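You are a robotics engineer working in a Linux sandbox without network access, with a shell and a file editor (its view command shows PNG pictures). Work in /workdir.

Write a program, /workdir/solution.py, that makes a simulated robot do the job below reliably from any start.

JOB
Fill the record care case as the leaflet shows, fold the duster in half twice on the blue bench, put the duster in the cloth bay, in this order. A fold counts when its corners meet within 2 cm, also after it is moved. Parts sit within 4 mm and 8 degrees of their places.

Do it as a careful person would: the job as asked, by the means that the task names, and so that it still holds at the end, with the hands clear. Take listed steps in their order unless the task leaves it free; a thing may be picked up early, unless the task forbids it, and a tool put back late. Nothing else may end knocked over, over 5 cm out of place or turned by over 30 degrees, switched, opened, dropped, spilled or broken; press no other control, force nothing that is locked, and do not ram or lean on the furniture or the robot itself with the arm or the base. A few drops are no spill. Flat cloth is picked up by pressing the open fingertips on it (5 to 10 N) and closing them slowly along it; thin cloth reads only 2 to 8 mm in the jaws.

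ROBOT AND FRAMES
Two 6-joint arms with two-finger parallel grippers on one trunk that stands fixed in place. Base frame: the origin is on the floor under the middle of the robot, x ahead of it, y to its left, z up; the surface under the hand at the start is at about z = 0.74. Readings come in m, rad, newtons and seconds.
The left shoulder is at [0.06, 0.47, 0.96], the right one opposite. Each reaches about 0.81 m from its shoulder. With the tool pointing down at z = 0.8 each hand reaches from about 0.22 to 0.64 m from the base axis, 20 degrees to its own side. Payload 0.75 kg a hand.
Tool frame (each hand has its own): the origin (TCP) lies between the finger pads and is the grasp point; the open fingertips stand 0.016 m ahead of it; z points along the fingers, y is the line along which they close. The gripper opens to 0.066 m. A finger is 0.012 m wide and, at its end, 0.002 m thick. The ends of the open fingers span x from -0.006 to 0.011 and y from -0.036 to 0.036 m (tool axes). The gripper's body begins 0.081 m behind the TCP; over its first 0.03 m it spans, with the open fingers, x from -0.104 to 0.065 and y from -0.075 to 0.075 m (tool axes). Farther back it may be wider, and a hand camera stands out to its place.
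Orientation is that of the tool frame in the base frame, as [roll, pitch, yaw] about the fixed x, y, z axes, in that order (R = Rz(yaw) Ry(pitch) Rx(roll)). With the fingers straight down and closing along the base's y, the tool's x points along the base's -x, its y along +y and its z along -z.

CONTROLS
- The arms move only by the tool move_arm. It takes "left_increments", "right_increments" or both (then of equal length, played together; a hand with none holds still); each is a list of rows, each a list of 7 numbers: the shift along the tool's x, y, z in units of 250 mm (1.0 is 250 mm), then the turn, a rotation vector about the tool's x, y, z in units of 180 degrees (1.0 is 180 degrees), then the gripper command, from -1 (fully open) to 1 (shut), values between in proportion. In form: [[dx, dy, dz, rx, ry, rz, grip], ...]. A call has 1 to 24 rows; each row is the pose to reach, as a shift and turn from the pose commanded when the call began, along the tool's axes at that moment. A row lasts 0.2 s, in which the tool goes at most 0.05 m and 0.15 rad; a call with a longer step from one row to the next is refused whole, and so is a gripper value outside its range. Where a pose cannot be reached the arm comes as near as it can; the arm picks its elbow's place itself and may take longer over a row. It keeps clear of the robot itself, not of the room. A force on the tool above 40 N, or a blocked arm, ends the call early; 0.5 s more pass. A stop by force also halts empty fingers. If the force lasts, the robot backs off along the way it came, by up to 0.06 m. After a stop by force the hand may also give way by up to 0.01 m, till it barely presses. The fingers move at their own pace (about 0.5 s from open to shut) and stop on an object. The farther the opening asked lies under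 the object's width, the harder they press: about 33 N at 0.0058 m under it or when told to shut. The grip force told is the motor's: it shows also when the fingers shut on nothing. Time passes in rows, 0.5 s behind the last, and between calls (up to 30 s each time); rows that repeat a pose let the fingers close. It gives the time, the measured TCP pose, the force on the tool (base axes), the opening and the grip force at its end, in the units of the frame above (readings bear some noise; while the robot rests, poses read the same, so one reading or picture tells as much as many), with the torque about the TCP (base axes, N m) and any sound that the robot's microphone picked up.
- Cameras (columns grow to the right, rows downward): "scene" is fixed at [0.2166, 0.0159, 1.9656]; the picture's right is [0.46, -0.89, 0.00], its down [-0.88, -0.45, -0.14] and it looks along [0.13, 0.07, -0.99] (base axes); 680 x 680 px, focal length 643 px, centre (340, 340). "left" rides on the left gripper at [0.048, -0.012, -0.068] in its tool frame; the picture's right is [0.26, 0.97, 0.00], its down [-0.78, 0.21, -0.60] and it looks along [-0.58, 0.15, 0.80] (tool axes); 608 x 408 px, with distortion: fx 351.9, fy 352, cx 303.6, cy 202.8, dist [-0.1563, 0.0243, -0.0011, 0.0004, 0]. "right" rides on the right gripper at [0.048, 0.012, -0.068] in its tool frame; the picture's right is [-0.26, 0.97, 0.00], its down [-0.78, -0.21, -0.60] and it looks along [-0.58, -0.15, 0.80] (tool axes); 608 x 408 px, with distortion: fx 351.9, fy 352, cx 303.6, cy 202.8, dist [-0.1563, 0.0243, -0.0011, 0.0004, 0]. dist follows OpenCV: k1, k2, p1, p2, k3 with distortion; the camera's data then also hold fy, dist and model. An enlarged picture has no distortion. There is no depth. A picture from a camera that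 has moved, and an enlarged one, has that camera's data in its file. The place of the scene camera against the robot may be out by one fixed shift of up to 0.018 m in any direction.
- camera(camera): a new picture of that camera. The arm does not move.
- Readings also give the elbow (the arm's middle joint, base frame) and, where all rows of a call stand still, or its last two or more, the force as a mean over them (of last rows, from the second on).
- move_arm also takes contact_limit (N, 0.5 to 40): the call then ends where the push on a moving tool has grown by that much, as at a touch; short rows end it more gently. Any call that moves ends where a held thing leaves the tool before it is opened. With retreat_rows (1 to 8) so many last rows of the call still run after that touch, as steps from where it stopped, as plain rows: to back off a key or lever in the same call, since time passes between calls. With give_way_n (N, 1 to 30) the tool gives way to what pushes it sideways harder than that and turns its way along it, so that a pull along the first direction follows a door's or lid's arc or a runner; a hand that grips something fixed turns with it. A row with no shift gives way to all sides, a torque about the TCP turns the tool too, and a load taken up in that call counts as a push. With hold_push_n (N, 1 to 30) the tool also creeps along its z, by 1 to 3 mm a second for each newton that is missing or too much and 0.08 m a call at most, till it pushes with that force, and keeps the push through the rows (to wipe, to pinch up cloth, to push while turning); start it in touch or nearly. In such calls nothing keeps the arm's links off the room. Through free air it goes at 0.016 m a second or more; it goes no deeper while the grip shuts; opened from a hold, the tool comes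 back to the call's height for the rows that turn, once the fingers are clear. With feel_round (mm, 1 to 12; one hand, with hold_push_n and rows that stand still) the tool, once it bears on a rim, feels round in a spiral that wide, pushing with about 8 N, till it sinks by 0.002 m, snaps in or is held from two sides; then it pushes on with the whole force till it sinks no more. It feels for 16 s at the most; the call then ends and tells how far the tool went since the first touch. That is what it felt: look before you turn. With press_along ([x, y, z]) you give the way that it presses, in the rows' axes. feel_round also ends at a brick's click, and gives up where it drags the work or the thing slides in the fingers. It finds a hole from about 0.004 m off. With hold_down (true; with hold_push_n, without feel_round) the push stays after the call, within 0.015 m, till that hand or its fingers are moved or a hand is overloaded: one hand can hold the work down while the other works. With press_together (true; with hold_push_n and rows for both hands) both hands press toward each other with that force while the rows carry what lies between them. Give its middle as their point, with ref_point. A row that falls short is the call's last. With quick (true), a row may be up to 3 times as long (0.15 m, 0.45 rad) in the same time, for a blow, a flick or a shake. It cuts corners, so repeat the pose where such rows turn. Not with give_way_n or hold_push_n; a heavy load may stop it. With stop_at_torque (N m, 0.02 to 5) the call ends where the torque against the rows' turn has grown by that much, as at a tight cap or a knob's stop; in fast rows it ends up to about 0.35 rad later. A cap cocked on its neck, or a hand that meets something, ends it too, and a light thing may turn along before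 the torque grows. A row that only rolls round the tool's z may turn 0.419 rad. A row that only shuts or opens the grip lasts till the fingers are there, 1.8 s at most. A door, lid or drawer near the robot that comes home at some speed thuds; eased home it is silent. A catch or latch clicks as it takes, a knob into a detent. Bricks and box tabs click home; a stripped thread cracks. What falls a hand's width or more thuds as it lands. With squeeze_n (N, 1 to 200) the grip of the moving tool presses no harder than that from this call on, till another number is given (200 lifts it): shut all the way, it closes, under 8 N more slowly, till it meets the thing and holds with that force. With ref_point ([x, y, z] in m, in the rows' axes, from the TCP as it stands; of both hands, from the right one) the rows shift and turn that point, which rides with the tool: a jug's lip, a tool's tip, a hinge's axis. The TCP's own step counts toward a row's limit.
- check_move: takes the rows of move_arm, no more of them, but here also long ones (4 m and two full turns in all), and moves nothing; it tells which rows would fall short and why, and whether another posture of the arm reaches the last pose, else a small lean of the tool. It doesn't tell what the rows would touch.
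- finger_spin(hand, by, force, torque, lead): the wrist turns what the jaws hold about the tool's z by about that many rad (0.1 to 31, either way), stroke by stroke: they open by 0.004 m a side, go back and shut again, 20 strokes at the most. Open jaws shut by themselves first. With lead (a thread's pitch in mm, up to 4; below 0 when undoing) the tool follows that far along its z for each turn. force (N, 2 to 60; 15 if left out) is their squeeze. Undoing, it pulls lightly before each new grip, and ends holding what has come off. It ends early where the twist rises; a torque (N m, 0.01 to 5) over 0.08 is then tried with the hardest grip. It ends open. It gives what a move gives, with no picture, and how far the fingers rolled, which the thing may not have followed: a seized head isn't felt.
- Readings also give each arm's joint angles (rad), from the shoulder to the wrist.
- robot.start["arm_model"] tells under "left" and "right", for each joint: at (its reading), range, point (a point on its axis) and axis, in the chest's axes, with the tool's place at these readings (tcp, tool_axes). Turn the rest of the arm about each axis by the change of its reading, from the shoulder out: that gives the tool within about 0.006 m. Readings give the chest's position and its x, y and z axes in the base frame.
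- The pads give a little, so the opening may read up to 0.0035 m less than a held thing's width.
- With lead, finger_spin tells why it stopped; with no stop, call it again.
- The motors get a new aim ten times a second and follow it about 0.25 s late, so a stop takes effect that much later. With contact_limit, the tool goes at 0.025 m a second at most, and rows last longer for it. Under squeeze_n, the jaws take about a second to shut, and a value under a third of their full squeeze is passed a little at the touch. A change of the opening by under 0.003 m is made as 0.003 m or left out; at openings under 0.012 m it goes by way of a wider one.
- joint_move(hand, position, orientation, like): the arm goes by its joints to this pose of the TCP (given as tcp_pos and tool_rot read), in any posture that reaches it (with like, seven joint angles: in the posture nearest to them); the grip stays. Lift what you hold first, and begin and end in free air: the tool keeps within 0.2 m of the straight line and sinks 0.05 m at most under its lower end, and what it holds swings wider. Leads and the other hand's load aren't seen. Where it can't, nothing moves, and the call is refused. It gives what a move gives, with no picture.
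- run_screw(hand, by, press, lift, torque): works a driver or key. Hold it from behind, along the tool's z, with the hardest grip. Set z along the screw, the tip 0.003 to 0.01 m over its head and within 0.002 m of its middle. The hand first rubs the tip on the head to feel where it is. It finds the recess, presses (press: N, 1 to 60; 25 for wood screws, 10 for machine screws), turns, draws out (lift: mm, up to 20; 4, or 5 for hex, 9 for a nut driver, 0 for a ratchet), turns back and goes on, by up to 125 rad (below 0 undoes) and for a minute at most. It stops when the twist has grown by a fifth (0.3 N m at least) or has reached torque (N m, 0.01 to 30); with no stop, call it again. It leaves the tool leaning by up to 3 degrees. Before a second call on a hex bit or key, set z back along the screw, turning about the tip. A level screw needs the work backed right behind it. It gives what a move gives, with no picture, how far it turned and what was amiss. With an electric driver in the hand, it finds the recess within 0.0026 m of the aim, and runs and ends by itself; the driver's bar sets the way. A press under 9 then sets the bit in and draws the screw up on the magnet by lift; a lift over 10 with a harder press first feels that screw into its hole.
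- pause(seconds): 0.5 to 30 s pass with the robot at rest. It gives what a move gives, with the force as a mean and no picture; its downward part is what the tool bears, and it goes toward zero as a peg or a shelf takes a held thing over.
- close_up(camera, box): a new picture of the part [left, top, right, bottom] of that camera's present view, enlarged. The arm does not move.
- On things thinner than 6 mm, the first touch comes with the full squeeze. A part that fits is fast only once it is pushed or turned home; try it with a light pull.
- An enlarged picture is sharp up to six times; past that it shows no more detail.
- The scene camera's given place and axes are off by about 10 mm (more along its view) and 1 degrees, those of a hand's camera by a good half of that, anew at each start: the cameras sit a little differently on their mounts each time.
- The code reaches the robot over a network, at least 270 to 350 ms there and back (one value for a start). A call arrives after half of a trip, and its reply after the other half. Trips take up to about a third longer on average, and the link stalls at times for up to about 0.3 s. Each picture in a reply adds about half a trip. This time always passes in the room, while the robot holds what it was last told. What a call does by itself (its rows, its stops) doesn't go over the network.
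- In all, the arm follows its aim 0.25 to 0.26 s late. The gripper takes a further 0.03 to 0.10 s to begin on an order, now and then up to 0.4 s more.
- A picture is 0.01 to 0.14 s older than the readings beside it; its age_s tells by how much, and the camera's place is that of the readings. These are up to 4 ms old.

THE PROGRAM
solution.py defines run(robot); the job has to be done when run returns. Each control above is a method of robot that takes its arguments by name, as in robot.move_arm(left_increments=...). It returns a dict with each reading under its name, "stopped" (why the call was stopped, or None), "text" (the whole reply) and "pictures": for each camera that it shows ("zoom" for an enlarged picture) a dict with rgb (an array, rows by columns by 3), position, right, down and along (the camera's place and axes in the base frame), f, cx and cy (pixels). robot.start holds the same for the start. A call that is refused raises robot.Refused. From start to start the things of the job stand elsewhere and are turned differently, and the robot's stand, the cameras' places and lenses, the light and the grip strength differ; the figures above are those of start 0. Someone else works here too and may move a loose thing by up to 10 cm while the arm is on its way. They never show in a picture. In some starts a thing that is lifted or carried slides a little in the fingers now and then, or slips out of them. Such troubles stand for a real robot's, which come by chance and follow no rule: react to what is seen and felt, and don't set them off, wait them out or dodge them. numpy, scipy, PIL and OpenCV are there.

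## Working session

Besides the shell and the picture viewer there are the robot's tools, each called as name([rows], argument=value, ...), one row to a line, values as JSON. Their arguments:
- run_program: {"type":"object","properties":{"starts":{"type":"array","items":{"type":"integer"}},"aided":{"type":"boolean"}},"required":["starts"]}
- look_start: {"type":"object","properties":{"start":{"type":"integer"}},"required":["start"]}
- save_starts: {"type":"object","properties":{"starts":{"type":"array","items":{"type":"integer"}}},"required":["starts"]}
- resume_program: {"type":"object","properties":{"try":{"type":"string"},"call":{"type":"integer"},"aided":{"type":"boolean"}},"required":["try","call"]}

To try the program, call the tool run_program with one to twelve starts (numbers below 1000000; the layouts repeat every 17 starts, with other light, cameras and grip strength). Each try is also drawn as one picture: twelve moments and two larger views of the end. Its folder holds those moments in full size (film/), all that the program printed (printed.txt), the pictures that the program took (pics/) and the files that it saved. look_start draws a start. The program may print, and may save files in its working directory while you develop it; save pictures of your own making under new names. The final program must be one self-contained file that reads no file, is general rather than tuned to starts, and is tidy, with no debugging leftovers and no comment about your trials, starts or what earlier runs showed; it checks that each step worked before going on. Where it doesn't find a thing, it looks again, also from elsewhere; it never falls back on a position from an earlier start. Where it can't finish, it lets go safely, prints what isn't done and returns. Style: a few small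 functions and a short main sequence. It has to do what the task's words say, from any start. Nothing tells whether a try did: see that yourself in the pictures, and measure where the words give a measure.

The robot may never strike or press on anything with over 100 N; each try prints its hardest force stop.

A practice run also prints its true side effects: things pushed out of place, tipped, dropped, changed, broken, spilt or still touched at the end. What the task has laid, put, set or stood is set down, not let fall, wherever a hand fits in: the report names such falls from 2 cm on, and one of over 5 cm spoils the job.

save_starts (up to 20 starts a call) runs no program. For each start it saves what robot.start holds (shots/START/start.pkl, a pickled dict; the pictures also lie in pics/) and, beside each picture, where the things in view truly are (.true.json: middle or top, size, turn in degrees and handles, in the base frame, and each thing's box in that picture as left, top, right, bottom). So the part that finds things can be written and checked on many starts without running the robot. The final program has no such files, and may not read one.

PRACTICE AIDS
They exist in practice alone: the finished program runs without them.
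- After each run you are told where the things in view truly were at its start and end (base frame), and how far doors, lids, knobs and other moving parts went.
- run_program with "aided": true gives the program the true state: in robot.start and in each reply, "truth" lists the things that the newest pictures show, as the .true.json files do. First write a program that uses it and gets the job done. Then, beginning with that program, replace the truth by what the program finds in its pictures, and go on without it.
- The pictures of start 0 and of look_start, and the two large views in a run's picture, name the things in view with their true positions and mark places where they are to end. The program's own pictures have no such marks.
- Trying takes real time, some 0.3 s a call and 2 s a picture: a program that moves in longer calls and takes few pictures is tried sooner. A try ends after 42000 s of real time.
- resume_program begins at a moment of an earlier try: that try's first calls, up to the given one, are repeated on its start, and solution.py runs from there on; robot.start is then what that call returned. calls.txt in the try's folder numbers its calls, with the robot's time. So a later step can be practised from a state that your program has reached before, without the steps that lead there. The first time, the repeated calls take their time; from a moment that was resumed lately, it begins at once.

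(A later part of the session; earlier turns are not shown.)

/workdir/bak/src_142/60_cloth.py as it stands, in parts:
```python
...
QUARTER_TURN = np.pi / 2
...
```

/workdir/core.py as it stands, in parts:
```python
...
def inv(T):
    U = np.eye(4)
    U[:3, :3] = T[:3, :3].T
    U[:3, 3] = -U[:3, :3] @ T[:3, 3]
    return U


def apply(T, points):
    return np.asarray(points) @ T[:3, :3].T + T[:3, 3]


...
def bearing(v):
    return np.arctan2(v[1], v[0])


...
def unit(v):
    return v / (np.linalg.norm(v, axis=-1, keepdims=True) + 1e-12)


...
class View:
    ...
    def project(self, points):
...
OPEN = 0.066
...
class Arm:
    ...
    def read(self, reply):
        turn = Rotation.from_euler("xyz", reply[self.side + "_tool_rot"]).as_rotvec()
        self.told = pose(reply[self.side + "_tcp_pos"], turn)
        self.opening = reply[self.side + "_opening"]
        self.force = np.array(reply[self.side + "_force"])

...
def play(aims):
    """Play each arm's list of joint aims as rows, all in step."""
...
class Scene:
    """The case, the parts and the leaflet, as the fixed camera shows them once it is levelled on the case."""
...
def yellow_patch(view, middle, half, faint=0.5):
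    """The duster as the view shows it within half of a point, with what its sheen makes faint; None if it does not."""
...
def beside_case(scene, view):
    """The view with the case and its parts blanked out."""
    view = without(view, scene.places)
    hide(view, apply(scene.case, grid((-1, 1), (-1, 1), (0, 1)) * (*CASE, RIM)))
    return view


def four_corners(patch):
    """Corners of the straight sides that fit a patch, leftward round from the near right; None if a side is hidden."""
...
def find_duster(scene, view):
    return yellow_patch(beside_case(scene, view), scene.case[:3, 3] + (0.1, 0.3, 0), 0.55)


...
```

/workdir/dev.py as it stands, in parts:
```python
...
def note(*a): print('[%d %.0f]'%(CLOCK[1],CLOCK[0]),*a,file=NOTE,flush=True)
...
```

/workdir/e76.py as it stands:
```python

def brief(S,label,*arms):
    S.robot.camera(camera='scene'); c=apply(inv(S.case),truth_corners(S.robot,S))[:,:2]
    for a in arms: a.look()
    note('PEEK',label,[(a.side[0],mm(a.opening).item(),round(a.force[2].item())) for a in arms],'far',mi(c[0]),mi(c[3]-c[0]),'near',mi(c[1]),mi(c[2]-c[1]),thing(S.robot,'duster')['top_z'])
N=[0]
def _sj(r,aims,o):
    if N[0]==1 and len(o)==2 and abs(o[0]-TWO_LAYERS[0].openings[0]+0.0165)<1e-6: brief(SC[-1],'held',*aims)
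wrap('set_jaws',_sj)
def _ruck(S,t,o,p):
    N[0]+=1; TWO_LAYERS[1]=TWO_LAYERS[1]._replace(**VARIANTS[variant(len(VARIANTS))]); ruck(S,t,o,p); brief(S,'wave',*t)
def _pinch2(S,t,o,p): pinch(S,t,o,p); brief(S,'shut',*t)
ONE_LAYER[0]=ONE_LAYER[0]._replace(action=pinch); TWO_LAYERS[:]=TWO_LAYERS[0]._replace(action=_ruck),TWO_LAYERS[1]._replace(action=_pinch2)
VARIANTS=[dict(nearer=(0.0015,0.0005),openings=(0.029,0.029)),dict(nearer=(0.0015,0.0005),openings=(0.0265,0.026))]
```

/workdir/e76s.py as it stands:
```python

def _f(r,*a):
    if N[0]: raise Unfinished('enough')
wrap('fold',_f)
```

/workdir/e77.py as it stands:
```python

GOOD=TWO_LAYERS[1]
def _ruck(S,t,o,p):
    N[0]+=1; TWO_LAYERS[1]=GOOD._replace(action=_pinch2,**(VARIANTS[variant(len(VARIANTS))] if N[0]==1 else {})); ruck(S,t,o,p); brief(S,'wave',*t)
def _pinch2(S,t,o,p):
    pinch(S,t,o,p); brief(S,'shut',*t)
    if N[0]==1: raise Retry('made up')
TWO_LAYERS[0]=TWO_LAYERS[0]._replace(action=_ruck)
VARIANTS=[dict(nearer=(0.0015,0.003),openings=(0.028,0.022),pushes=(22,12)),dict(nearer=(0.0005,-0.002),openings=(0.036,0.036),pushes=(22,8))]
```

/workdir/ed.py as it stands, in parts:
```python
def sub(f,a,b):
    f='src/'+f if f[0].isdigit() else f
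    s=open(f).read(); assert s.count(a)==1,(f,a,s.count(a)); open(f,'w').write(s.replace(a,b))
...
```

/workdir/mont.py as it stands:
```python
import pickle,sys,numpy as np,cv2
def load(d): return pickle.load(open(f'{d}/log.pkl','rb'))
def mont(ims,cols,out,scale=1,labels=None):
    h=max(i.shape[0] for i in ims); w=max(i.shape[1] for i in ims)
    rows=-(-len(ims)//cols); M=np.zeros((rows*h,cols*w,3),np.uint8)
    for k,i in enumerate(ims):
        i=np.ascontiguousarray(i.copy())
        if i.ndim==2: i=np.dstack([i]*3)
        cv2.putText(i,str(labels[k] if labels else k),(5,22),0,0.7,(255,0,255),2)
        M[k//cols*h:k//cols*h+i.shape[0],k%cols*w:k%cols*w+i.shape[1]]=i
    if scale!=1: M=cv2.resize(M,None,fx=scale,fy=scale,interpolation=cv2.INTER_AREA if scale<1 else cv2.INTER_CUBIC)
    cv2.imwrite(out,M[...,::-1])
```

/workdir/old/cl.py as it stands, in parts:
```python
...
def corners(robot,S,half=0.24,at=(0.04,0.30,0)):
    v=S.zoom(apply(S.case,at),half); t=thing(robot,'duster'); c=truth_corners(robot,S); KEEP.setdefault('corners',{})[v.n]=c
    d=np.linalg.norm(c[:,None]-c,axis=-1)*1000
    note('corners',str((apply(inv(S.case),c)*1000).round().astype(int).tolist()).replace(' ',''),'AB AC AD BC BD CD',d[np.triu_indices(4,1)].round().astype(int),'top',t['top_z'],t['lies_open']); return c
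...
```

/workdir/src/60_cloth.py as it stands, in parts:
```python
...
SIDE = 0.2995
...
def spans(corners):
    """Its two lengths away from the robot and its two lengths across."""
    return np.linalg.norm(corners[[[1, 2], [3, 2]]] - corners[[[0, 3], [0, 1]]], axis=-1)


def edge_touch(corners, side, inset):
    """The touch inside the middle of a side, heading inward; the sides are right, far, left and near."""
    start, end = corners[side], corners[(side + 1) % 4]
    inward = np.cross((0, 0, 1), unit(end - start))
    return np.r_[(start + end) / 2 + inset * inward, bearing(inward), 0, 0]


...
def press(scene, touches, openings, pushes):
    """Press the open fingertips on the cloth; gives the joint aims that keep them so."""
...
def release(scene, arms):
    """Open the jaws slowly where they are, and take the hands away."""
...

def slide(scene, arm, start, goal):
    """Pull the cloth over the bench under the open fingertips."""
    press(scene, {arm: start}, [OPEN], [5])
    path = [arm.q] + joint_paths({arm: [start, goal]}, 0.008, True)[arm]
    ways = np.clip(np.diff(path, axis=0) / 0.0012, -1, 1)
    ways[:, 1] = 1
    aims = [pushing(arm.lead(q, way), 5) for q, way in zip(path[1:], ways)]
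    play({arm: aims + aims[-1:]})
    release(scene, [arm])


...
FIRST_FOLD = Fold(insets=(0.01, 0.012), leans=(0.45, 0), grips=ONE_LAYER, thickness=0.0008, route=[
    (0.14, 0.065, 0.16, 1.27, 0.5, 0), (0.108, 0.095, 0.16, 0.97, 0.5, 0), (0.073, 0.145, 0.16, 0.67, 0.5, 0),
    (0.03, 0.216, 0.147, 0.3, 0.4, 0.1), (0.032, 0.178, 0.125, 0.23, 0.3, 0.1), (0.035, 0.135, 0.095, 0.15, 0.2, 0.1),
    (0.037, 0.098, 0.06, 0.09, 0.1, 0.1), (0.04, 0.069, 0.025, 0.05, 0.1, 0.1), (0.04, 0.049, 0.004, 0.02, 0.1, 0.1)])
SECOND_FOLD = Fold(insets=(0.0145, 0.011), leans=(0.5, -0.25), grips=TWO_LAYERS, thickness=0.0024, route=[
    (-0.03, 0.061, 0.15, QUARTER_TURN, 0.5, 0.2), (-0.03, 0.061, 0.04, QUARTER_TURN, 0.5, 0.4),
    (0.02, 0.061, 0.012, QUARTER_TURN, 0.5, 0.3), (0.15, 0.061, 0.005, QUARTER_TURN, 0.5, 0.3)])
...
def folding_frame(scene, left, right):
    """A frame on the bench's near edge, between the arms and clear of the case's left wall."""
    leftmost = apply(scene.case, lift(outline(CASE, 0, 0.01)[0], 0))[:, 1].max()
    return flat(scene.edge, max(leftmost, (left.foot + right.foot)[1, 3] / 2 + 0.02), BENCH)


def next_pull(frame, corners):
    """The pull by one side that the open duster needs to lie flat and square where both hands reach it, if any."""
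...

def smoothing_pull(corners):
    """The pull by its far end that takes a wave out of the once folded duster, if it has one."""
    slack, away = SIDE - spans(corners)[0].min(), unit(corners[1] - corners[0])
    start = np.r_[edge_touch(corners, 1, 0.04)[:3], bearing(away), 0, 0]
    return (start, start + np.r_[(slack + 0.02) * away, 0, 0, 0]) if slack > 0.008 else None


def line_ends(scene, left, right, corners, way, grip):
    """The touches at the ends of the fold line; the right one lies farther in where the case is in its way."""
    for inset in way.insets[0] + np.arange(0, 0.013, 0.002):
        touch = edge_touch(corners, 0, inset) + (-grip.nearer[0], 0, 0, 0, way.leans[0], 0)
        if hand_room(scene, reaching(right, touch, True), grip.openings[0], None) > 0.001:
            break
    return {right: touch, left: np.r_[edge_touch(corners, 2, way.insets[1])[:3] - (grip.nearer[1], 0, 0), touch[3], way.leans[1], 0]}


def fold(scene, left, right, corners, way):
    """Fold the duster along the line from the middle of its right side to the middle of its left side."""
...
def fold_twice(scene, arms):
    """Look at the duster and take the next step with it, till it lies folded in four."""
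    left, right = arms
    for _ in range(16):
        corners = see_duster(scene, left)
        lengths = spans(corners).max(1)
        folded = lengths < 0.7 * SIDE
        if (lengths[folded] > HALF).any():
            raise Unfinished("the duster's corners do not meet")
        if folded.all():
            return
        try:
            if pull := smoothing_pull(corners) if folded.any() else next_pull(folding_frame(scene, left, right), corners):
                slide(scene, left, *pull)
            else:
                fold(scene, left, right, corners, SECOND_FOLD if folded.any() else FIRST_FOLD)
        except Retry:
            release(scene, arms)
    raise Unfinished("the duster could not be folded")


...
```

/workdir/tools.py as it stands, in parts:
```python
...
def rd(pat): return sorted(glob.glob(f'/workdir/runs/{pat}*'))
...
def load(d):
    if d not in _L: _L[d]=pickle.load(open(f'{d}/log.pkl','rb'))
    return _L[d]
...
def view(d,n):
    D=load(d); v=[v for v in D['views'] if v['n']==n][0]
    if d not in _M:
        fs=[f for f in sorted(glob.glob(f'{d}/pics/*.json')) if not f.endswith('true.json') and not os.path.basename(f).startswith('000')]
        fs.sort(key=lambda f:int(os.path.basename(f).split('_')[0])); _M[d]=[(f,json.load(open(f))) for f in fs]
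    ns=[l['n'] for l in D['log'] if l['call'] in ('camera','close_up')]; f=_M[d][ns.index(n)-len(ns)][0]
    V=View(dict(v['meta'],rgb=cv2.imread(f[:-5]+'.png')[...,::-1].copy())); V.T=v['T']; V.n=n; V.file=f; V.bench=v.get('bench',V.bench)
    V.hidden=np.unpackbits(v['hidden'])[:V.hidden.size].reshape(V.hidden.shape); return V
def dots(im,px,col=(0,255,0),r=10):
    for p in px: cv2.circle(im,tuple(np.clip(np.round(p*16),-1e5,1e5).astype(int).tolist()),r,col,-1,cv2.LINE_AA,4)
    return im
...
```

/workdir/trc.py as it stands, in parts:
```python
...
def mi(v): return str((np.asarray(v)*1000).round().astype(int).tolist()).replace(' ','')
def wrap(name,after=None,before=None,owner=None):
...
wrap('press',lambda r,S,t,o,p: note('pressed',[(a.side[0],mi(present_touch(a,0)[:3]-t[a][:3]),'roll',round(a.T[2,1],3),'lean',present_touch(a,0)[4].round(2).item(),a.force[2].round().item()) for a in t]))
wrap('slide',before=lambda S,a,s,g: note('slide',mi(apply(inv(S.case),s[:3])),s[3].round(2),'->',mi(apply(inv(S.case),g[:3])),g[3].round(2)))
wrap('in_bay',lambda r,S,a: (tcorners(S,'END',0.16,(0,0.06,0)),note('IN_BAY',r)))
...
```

```bash
cd /workdir && cat src/35_scene.py src/50_pack.py
```

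```text
# ---------------------------------------------------------------- what stands where

SURE, LIKELY = 1.1, 0.85  # least match for a part to count as seen: anywhere, and where it is expected
UPRIGHT = np.cos(np.radians(8))


def hide(view, points, hidden=1):
    """Mark what lies in and just round these points' outline as not seen, or as seen."""
    pixels = np.clip(view.project(points.reshape(-1, 3)), -3000, 3000).astype(np.int32)
    hull = cv2.convexHull(pixels)
    cv2.fillConvexPoly(view.hidden, hull, hidden)
    cv2.polylines(view.hidden, [hull], True, hidden, 5 if hidden else 13)


def without(view, places):
    """A copy of the view in which these parts are blanked out."""
    other = copy(view)
    other.hidden = view.hidden.copy()
    for part, T in places.items():
        hide(other, apply(T, part.mesh))
    return other


def shows_bench(view, points):
    """Whether the view shows the bare bench at a table of points."""
    pixels = view.project(points)
    return (np.abs(view.tints(pixels)) < (0.08, 0.08, 0.4)).all(-1) & view.shows(pixels)


def blue_map(view, xs, ys):
    return shows_bench(view, lift(grid(xs, ys), BENCH).reshape(len(xs), len(ys), 3)).astype(np.uint8)


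def bench_edge(view, case):
    """How far ahead of the robot the bench begins."""
    xs = np.arange(0.1, 0.5, 0.002)
    blue = cv2.morphologyEx(blue_map(view, xs, case[1, 3] + np.arange(-0.2, 0.7, 0.004)), cv2.MORPH_OPEN, np.ones((7, 5)))
    return np.quantile(xs[blue.argmax(0)][blue.any(0)], 0.7)


class Scene:
    """The case, the parts and the leaflet, as the fixed camera shows them once it is levelled on the case."""

    def __init__(self, robot):
        self.robot, self.places = robot, {}
        self.failed = []  # grasps that have come to nothing
        self.whole = self.latest = View(robot.camera(camera="scene")["pictures"]["scene"])
        guess = match_case(self.whole, (0.45, -0.1), 0.45, np.radians(np.arange(-180, 180, 4)))
        view = self.zoom(guess[:3, 3], 0.23)
        seen, share, _ = fit_case(view, guess, sigma=(0.02, 0.02, 0.02, 0.02, 0.02, 0.1))
        if share < 0.6:
            raise Unfinished("the case was not found")
        self.case = flat(seen[0, 3], seen[1, 3], BENCH, heading(seen))
        self.whole.T = self.case @ inv(seen) @ view.T
        self.edge = bench_edge(self.whole, self.case)

    def zoom(self, point, half):
        """An enlarged picture of what lies within half of a point."""
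        size = np.array(self.whole.rgb.shape[1::-1])
        reach = min(half * self.whole.focal[0] / np.linalg.norm(point - self.whole.T[:3, 3]), size.min() / 2 - 2)
        middle = np.clip(self.whole.project(np.asarray(point)), reach, size - reach)
        box = np.r_[middle - reach, middle + reach].round().astype(int).tolist()
        view = View(self.robot.close_up(camera="scene", box=box)["pictures"]["zoom"])
        view.T = self.whole.T
        return view

    def pocket(self, part):
        return self.case @ flat(*POCKETS[part.name][0], FLOOR, np.pi / 2)

    def seated(self, part):
        if part not in self.places:
            return False
        off = inv(self.pocket(part)) @ self.places[part]
        return np.linalg.norm(off[:3, 3]) < 0.0035 and off[2, 2] > UPRIGHT and (part.round or np.cos(part.symmetry * heading(off)) > 0.85)

    def astray(self, part):
        """Whether it has toppled, or rests on the foam or on a wall of the case."""
        T = inv(self.case) @ self.places[part]
        free = max(outside(CASE, 0, T[:3, 3]), within(BAY, T[:3, 3])) > part.width / 2 - 0.003
        return not self.seated(part) and not (free and T[2, 2] > UPRIGHT)

    def find_case(self, view):
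        """Follow the case if it has been moved, with the parts in it."""
        planar, before = (0.01, 0.01, 1e-5, 1e-5, 1e-5, 0.05), self.case
        case, share, _ = fit_case(without(view, self.places), before, planar, (6, 4, 2.5, 1.5))
        if share < 0.6:
            guess = match_case(view, before[:2, 3], 0.16, heading(before) + np.radians(np.arange(-60, 61, 3)))
            case, share, _ = fit_case(view, guess, planar)
        if share < 0.4:
            raise Unfinished("the case was not found")
        self.case = case
        for part, T in self.places.items():
            if support(before, T[:3, 3]) > BENCH:
                self.places[part] = case @ inv(before) @ T

    def find_leaflet(self, view):
        """The outline of the leaflet on the bench: the largest patch of paper beyond the case."""
        cell, self.leaflet = 0.004, None
        xs, ys = np.arange(0.3, 1.0, cell), self.case[1, 3] + np.arange(-0.6, 0.6, cell)
        points = lift(grid(xs, ys), BENCH)
        pixels = view.project(points).reshape(len(xs), len(ys), 2)
        tints = view.tints(pixels)
        paper = (tints[..., 2] > 0.25) & (np.abs(tints[..., :2] - (0.2, -0.25)) < (0.1, 0.15)).all(-1) & view.shows(pixels)
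        paper &= (outside(CASE, 0.04, apply(inv(self.case), points)) > 0).reshape(paper.shape)
        paper = cv2.morphologyEx(paper.astype(np.uint8), cv2.MORPH_CLOSE, np.ones((3, 3)))
        cv2.drawContours(paper, cv2.findContours(paper, cv2.RETR_EXTERNAL, cv2.CHAIN_APPROX_NONE)[0], -1, 1, -1)
        paper = cv2.morphologyEx(paper, cv2.MORPH_OPEN, cv2.getStructuringElement(cv2.MORPH_ELLIPSE, (13, 13)))
        patches = cv2.findContours(paper, cv2.RETR_EXTERNAL, cv2.CHAIN_APPROX_NONE)[0]
        if patches:
            self.leaflet = ConvexHull(max(patches, key=cv2.contourArea)[:, 0, ::-1] * cell + (xs[0], ys[0])).equations

    def find_bare(self, view):
        """Spots with nothing but blue bench round them."""
        cell = 0.004
        xs, ys = np.arange(0.2, 0.75, cell), self.case[1, 3] + np.arange(-0.5, 0.5, cell)
        blue = cv2.erode(blue_map(view, xs, ys), np.ones((21, 21)), borderValue=0)
        self.bare = lift(grid(xs[::6], ys[::6]), BENCH)[blue[::6, ::6].ravel() > 0]

    def off_leaflet(self, points):
        return np.ones(len(points)) if self.leaflet is None else (lift(points[:, :2], 1) @ self.leaflet.T).max(1)

    def unblocked(self, view, part, T):
        """The view without the other parts that stand nearer to its camera than this one does at T."""
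        def far(place):
            return np.linalg.norm((place - view.T)[:2, 3])

        return without(view, {other: place for other, place in self.places.items() if other is not part and far(place) < far(T)})

    def find_part(self, view, part):
        """Its pose, looked for where it was, then upright elsewhere, then toppled; None if it is not seen."""
        others = {other: T for other, T in self.places.items() if other is not part}

        def free(points):
            gaps = [np.linalg.norm(points[:, :2] - apply(T, other.middle)[:2], axis=1) - 0.015 for other, T in others.items()]
            return np.min(gaps + [self.off_leaflet(points)], axis=0) > 0

        def fit(T, tilt=1e-5):
            sunk = T[2, 2] > 0.9 and within(TRAY, apply(inv(self.case), T[:3, 3])) > 0 and T[2, 3] < BENCH + FOAM - 0.003
            return fit_part(self.unblocked(view, part, T), part.sunk() if sunk else part, T, 0.001 if sunk else 0.006, tilt)

        if self.seated(part) and fit(self.places[part])[1] > LIKELY:
            return self.places[part]
        fits = [fit(self.places[part])] if part in self.places else []
        for upright, tilt in ((True, 1e-5), (False, 0.15)):
            if not any(match > SURE for _, match in fits):
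                fits += [fit(T, tilt) for T in search_part(view, part, self.case, free, upright)]
        T, match = max(fits, key=lambda pair: pair[1], default=(None, 0))
        expected = part in self.places and np.linalg.norm((T - self.places[part])[:3, 3]) < 0.008
        return T if match > (LIKELY if expected else SURE) else None

    def find_parts(self, view, parts):
        """Note where these parts are; gives those that the view does not show."""
        missing = []
        for part in parts:
            T = self.find_part(view, part)
            if T is None:
                missing.append(part)
            else:
                self.places[part] = T
        return missing

    def clearance(self, points, ignore=()):
        """The least distance from these points to the case's walls, the leaflet and the parts."""
        local = apply(inv(self.case), points)
        walls = np.max([outside(CASE, 0, local), within(TRAY, local), within(BAY, local), local[:, 2] - RIM], axis=0)
        gaps = [walls.min(), (self.off_leaflet(points) + 0.3 * local[:, 2]).min() - 0.008]
        return min(gaps + [part.distance(apply(inv(T), points)).min() for part, T in self.places.items() if part not in ignore])


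# ---------------------------------------------------------------- packing the case

SLIDE = 0.02  # room under a carried part, as it may slide down in the fingers
TURNS = (0, 0.4, -0.4, 0.8, -0.8, 1.3)  # of the hand, to look from other sides


def travel(scene, arm, goal, part=None, held=None):
    """Go to a pose, up, across and down, no higher than it takes to pass over everything."""
    points = hand_points(round(arm.grip if part is None else part.width, 3))
    if part is not None:
        points = np.vstack([points, apply(held, part.mesh[::2, ::3]).reshape(-1, 3)])
    start, pace, arm.trim = arm.T, 1 / (1 + 0.5 * arm.load), np.zeros(6)
    room = 0.012 if part is None else SLIDE
    for level in BENCH + np.arange(0.015, 0.25, 0.012):
        ends = [raised(T, max(level - apply(T, points)[:, 2].min(), 0)) for T in (start, goal)]
        path = sweep(*map(arm.joints, ends), pace)
        between = [arm.place(q) for q in np.linspace(arm.joints(ends[0]), path[-1], int(3 * len(path) * pace) + 2)]
        if all(scene.clearance(cloud, [part]) > room and cloud[:, 2].min() > BENCH + room for cloud in (apply(T, points) for T in between)):
            break
    arm.follow(arm.line(start, ends[0], 0.015 * pace) + path + arm.line(ends[1], goal, 0.015 * pace))


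def persist(step, *arguments):
    """Do a step that can be taken up again from wherever an arm was stopped."""
    for _ in range(3):
        with suppress(Retry):
            return step(*arguments)
    raise Unfinished("an arm is held up")


def park(scene, arm):
    persist(travel, scene, arm, arm.place(arm.parking))
    persist(arm.jump, arm.place(arm.parking))


def look_at(scene, arm, point, distance, turn):
    """A view of a point between the open fingertips, from as nearly above as the hand gets; None if it cannot."""
    mount, arm.grip = arm.mount[:3, 3], OPEN
    for tilt in np.arange(-0.25, 0.9, 0.05):
        turned = tool((0, 0, 0), bearing(point - arm.foot[:3, 3]) + turn, tilt)
        T = pose(point - apply(turned, mount + distance * unit(PAD - mount))) @ turned
        if arm.reaches(T) and arm.joints(T)[2] > 0.7:
            persist(travel, scene, arm, T)
            return arm.look()
    return None


def inspect(scene, arms, part, wide):
    """Look from close by how a part has come to rest, as the wide view alone cannot tell its height nor always its side."""
    guess = scene.places[part]
    middle = apply(guess, part.middle)
    arm, ray = min(arms, key=lambda arm: np.linalg.norm(arm.foot[:3, 3] - middle)), wide.T[:3, 3] - middle
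    if view := look_at(scene, arm, middle, 0.2, 0):
        rolls = QUARTER_TURN * np.array([(0, 0, 0), (1, 0, 0), (2, 0, 0), (3, 0, 0), (0, 1, 0), (0, 3, 0)])
        guesses = [pose(z * ray / ray[2]) @ about(middle, (0, 0, yaw)) @ guess @ about(part.middle, roll)
                   for z, yaw, roll in product(np.arange(-0.016, 0.035, 0.008), (0, -0.3, 0.3), rolls)]
        T, match = max((fit_part(view, part, T, 0.006, 0.2, 0.005, [wide]) for T in guesses), key=lambda fit: fit[1])
        T = fit_part(view, part, T, 0.003, 0.1, 0.003, [wide])[0]
        lowest = min(apply(T, part.mesh).reshape(-1, 3), key=lambda point: point[2])
        gap = lowest[2] - support(scene.case, lowest)
        if match > LIKELY:
            scene.places[part] = raised(T, -gap) if abs(gap) < 0.004 else T
        park(scene, arm)


def survey(scene, arms, lost=None):
    """Look where everything stands; what the fixed camera does not show is looked for with the hands' cameras."""
    middle = apply(scene.case, (0.15, 0, 0))
    wide = scene.zoom(middle, 0.38)
    scene.find_case(wide)
    scene.find_leaflet(wide)
    scene.find_bare(wide)
    missing = scene.find_parts(wide, PARTS)
    for turn, arm in product(TURNS, arms):
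        if missing and (view := look_at(scene, arm, middle, 0.42, turn)):
            missing = scene.find_parts(view, missing)
            park(scene, arm)
    if missing:
        raise Unfinished("the %s was not found" % missing[0].name)
    for part in PARTS:
        if scene.astray(part) or part is lost:
            inspect(scene, arms, part, wide)


def see_part(scene, arm, part, guess):
    """The part on its surface as the hand camera sees it now."""
    T, match = fit_part(scene.unblocked(arm.look(), part, guess), part, guess, 0.004, rise=0.001)
    if match < LIKELY or np.linalg.norm(T[:3, 3] - guess[:3, 3]) > 0.008:
        raise Retry("the %s is not where it was" % part.name)
    return T


def see_held(view, arm, part, held):
    """The part in the tool frame, also where it has clearly slid or pivoted in the fingers."""
    view, points = without(view, {}), apply(held, part.mesh).reshape(-1, 3)
    hide(view, apply(arm.T, points[np.abs(points[:, 1]) < part.width / 2 + 0.002]), 0)
    tilt = 0.06 if part.long else 0.015
    fits = [(0, *fit_part(view, part, arm.T @ held, 0.002, tilt, rise=0.001))]
    fits += [(0.15, *fit_part(view, part, raised(arm.T @ held, z), 0.0015, tilt, rise=0.003)) for z in np.arange(-0.02, 0.018, 0.004)]
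    fits += [(0.3, *fit_part(view, part, arm.T @ about(PAD, (0, turn, 0)) @ held, 0.002, 0.06, rise=0.002)) for turn in (-0.4, -0.2, 0.2, 0.4)]
    _, T, match = max(fits, key=lambda fit: fit[2] - fit[0])
    if match < 0.5 or abs(arm.opening - part.width) > 0.005:
        raise Retry("the %s has slipped in the fingers" % part.name)
    return inv(arm.T) @ T


def see_case(scene, view, guess, places):
    """The case as the hand camera sees it now, if enough of it shows beside these parts."""
    view = without(view, places)
    if len(edge_pixels(view, case_edges, guess)[0]) < 60:
        return guess
    case, share, _ = fit_case(view, guess, (0.003, 0.003, 0.002, 0.006, 0.006, 0.01), (12, 8, 5, 3, 2, 2))
    if share < 0.5:
        raise Retry("the case is not where it was")
    return case


def see_seated(view, part, home):
    """A part that was let go in its pocket: there, unless it clearly stands higher or askew."""
    settled = fit_part(view, part.sunk(), home, 0.002, 0.02, rise=0.0005)
    perches = [fit_part(view, part.sunk(), raised(home, z), 0.002, 0.1, rise=0.002) for z in (0.004, 0.008, DEPTH)]
    T, match = max(perches, key=lambda fit: fit[1])
    return T if match > settled[1] + 0.15 and (T[2, 3] > home[2, 3] + 0.0035 or T[2, 2] < UPRIGHT) else home


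def take(scene, part, grasp):
    """Shut the jaws on a part, looking at it again on the way."""
    arm, place = grasp.arm, scene.places[part]
    relative, arm.grip = inv(place) @ grasp.T, grasp.opening
    rise = apply(place, part.mesh)[..., 2].max() + 0.012 - apply(grasp.T, hand_points(OPEN))[:, 2].min()
    backs = [pose(rise * (np.array([0, 0, 1]) - share * np.r_[grasp.T[:2, 2], 0])) for share in (1, 0.5, 0)]
    back = max(backs, key=lambda back: min(hand_room(scene, blend(np.eye(4), back, k) @ grasp.T, grasp.opening, part) for k in (0.3, 0.6, 1)).clip(max=0.007))
    travel(scene, arm, back @ grasp.T)
    seen = see_part(scene, arm, part, place)
    T = raised(seen, place[2, 3] - seen[2, 3]) @ relative
    arm.settle(back @ T, blend(np.eye(4), back, 0.7) @ T, 0.002)
    arm.settle(blend(np.eye(4), back, 0.7) @ T, T, 0.0018)
    arm.stay([part.width + 0.004, 0, 0, 0])
    if abs(arm.opening - part.width) > 0.005:
        raise Retry("the jaws missed the %s" % part.name)
    arm.load = part.load
    return inv(arm.T) @ T @ grasp.held


def let_go(scene, arm, part):
    arm.load = 0.0
    arm.follow([arm.q])
    arm.stay([part.width + 2 * EASE] * 3)
    arm.move(raised(arm.T, 0.035), step=0.008)


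def set_down(scene, arm, part, held, goal):
    """Stand the held part on the bench or in the bay."""
    travel(scene, arm, raised(goal, SLIDE) @ inv(held), part, held)
    T = goal @ inv(see_held(arm.look(), arm, part, held))
    arm.lower(raised(T, 0.012), raised(T, -0.001))
    scene.places[part] = goal
    let_go(scene, arm, part)


def drag(scene, arm, part, held, goal):
    """Slide the held part over the bench."""
    arm.load = part.load / 2
    try:
        arm.move(pose(np.r_[(goal - arm.T @ held)[:2, 3], 0]) @ arm.T, step=0.004)
    finally:
        scene.places[part] = arm.T @ held
    let_go(scene, arm, part)


def nearest_turn(part, goal, T):
    """The goal, turned about its axis as much like T as the part's shape allows."""
    turn, step = heading(inv(goal) @ T), 2 * np.pi / part.symmetry
    return goal @ flat(0, 0, 0, turn if part.round else step * np.round(turn / step))


def shifted(T, ahead, aside, up):
    """The tool pose T shifted on the level, across and along its closing line, and up."""
    left = unit(T[:3, 1] * (1, 1, 0))
    return pose(ahead * np.cross(left, (0, 0, 1)) + aside * left + (0, 0, up)) @ T


def sink(arm, T, bottom):
    """Lower a part into its pocket, from where T has it on the floor; tells whether it went in.

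    One that catches with its edge tips in; it is then pushed on toward its lower end.
    """
    if arm.lower(raised(T, DEPTH + 0.01), raised(T, DEPTH - 0.0055))[2] > 0.003:
        return False
    return any(arm.lower(shifted(T, ahead, 0, DEPTH - 0.0055 + abs(ahead)), shifted(T, ahead / 2, 0, bottom))[2] < 0.0035
               for ahead in (0, 0.0025, -0.0025))


def insert(scene, arm, part, held, goal):
    """Bring the held part over its pocket by what the hand camera sees, and feel round till it goes in."""
    case, local = scene.case, inv(scene.case) @ goal
    others = {other: inv(case) @ T for other, T in scene.places.items() if other is not part}
    travel(scene, arm, raised(goal, DEPTH + SLIDE) @ inv(held), part, held)
    for ahead, aside in np.array([(3, 0), (11, 0), (-6, 0), (3, 9), (3, -9), (3, 0), (19, 0), (-14, 0)]) / 10000:
        view = arm.look()
        held = see_held(view, arm, part, held)
        case = see_case(scene, view, case, {**{other: case @ T for other, T in others.items()}, part: arm.T @ held})
        T = shifted(nearest_turn(part, case @ local, arm.T @ held) @ inv(held), ahead, aside, 0)
        bottom = max(FOAM + 0.0005 - apply(inv(case) @ T, hand_points(round(part.width, 3)))[:, 2].min(), -0.001)
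        if bottom > DEPTH / 2 or hand_room(scene, T, part.width, part) < -0.002:
            raise Retry("the %s cannot go in as it is held" % part.name)
        arm.settle(raised(T, DEPTH + 0.015), raised(T, DEPTH + 0.004), 0.0006)
        if sink(arm, T, bottom):
            scene.places[part] = goal
            let_go(scene, arm, part)
            view = arm.look()
            case = see_case(scene, view, case, {other: case @ T for other, T in {**others, part: local}.items()})
            scene.places[part] = scene.case @ inv(case) @ see_seated(view, part, case @ local)
            return
        arm.move(raised(T, DEPTH + 0.012), step=0.004)
    raise Retry("the %s does not go in" % part.name)


def withdraw(scene, arms, move, held):
    """After a step has failed: set down a part that is still held, by feel as it may have slid, and let go."""
    arm, part = move.grasp.arm, move.part
    if held is not None and arm.grip == 0 and arm.opening > 0.005:
        T = scene.places[part] @ inv(held)
        if np.linalg.norm((arm.T - T)[:2, 3]) > 0.008:
            goal = best_move(scene, part, [move.grasp], resting_places(scene, arms, part), np.inf, set_down).goal
            T = T if goal is None else goal @ inv(held)
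            travel(scene, arm, raised(T, 2 * SLIDE), part, inv(T) @ raised(T @ held, -SLIDE))
        for height in np.arange(0, arm.T[2, 3] - T[2, 3], 0.008)[::-1]:
            if arm.lower(arm.T, raised(T, height))[2] > 0.005:
                break
        scene.places[part] = T @ held
    let_go(scene, arm, part)


def pack(scene, arms):
    """Put the parts in their pockets, in the order of the leaflet."""
    lost = None
    for _ in range(40):
        survey(scene, arms, lost)
        waiting = [part for part in PARTS if not scene.seated(part)]
        if not waiting:
            return
        move, held, lost = plan_move(scene, arms, waiting[0]), None, None
        try:
            held = take(scene, move.part, move.grasp)
            move.put(scene, move.grasp.arm, move.part, held, move.goal)
        except Retry:
            scene.failed.append(move.grasp.T)
            persist(withdraw, scene, arms, move, held)
            lost = None if held is None else move.part
        park(scene, move.grasp.arm)
    raise Unfinished("the %s is not in its pocket" % waiting[0].name)
```

```bash
cd /workdir && cat > t80.py <<'E'
from tools import *
d=rd('166_start1929')[0]; D=load(d)
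S=Scene.__new__(Scene); S.case=D['keep']['case']; S.places={}
V=view(d,178); p=find_duster(S,V); area=p.area; middle,size=(area.min(0)+area.max(0))/2,np.ptp(area,axis=0).max(); print(middle,size)
ims=[]
for n in (181,183,185,187):
    v=view(d,n); b=beside_case(S,v); p=yellow_patch(b,middle,0.6*size+0.08); print(n,p and four_corners(p))
    im=np.ascontiguousarray(v.rgb.copy()); cv2.drawContours(im,cv2.findContours(b.hidden,0,1)[0],-1,(255,0,0),1)
    if p: dots(im,v.project(p.border[::3]))
    ims.append(im)
im=np.ascontiguousarray(V.rgb.copy()); dots(im,V.project(area[::20])); ims.append(cv2.resize(im,(408,408)))
mont(ims,3,'v/a.png',scale=1)
E
python3 t80.py
```

```text
[0.4523 0.0606 0.74  ] 0.3575000000000068
181 None
183 None
185 None
187 None
```

View /workdir/v/a.png

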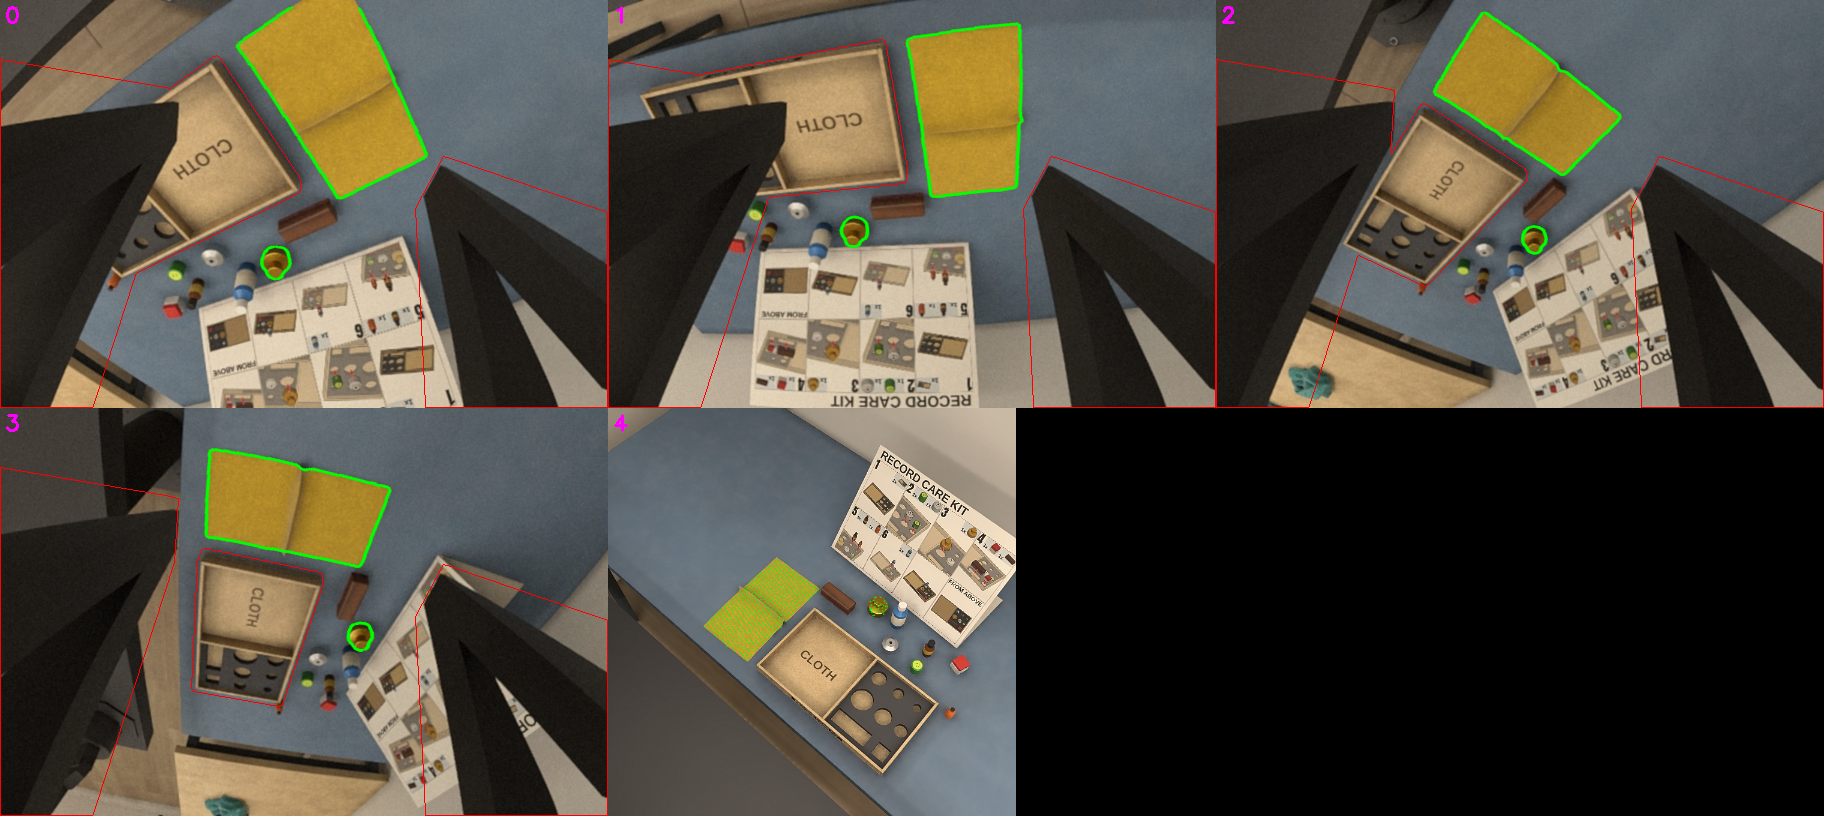

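```bash
cd /workdir && python3 - <<'E'
from ed import *
f='src/60_cloth.py'
s=open(f).read()
a=s.index('def smoothing_pull'); b=s.index('def line_ends(')
s=s[:a]+'''def smooth(scene, left, right, corners, slack):
    """Take a wave out of the once folded duster: one hand holds its near end, the other draws the far end away."""
    away = unit(corners[1:3].sum(0) - corners[[0, 3]].sum(0))
    start = np.r_[edge_touch(corners, 1, 0.05)[:3], bearing(away), 0, 0]
    hold = np.r_[edge_touch(corners, 3, 0.05)[:3], bearing(away) + QUARTER_TURN, 0.5, 0]
    slide(scene, {left: start, right: hold}, start + np.r_[(slack + 0.012) * away, 0, 0, 0])


'''+s[b:]
open(f,'w').write(s)
sub(f,'''def slide(scene, arm, start, goal):
    """Pull the cloth over the bench under the open fingertips."""
    press(scene, {arm: start}, [OPEN], [5])
''','''def slide(scene, touches, goal):
    """Pull the cloth over the bench under the first hand's open fingertips; a second hand holds it down."""
    press(scene, touches, [OPEN, OPEN], [5, 20])
    arm, start = next(iter(touches.items()))
''')
sub(f,'''    play({arm: aims + aims[-1:]})
    release(scene, [arm])''','''    play({arm: aims + aims[-1:]})
    release(scene, touches)''')
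sub(f,'''            if pull := smoothing_pull(corners) if folded.any() else next_pull(folding_frame(scene, left, right), corners):
                slide(scene, left, *pull)
            else:
                fold(scene, left, right, corners, SECOND_FOLD if folded.any() else FIRST_FOLD)
''','''            if folded.any() and (slack := SIDE - spans(corners)[0].min()) > 0.008:
                smooth(scene, left, right, corners, slack)
            elif folded.any():
                fold(scene, left, right, corners, SECOND_FOLD)
            elif pull := next_pull(folding_frame(scene, left, right), corners):
                slide(scene, {left: pull[0]}, pull[1])
            else:
                fold(scene, left, right, corners, FIRST_FOLD)
''')
sub('trc.py',"wrap('slide',before=lambda S,a,s,g: note('slide',mi(apply(inv(S.case),s[:3])),s[3].round(2),","wrap('slide',before=lambda S,t,g: note('slide',[mi(apply(inv(S.case),s[:3])) for s in t.values()],")
E
sed -i 's/^VARIANTS=.*/VARIANTS=[dict(nearer=(0.0015,0.003),openings=(0.028,0.022),pushes=(22,12))]*2+[dict(nearer=(0.0005,-0.002),openings=(0.036,0.036),pushes=(22,8))]/' e77.py
echo 0 > cache/variant && ./build.sh tr.py trc.py e76.py e77.py e76s.py co.py
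```

```text
(no output)
```

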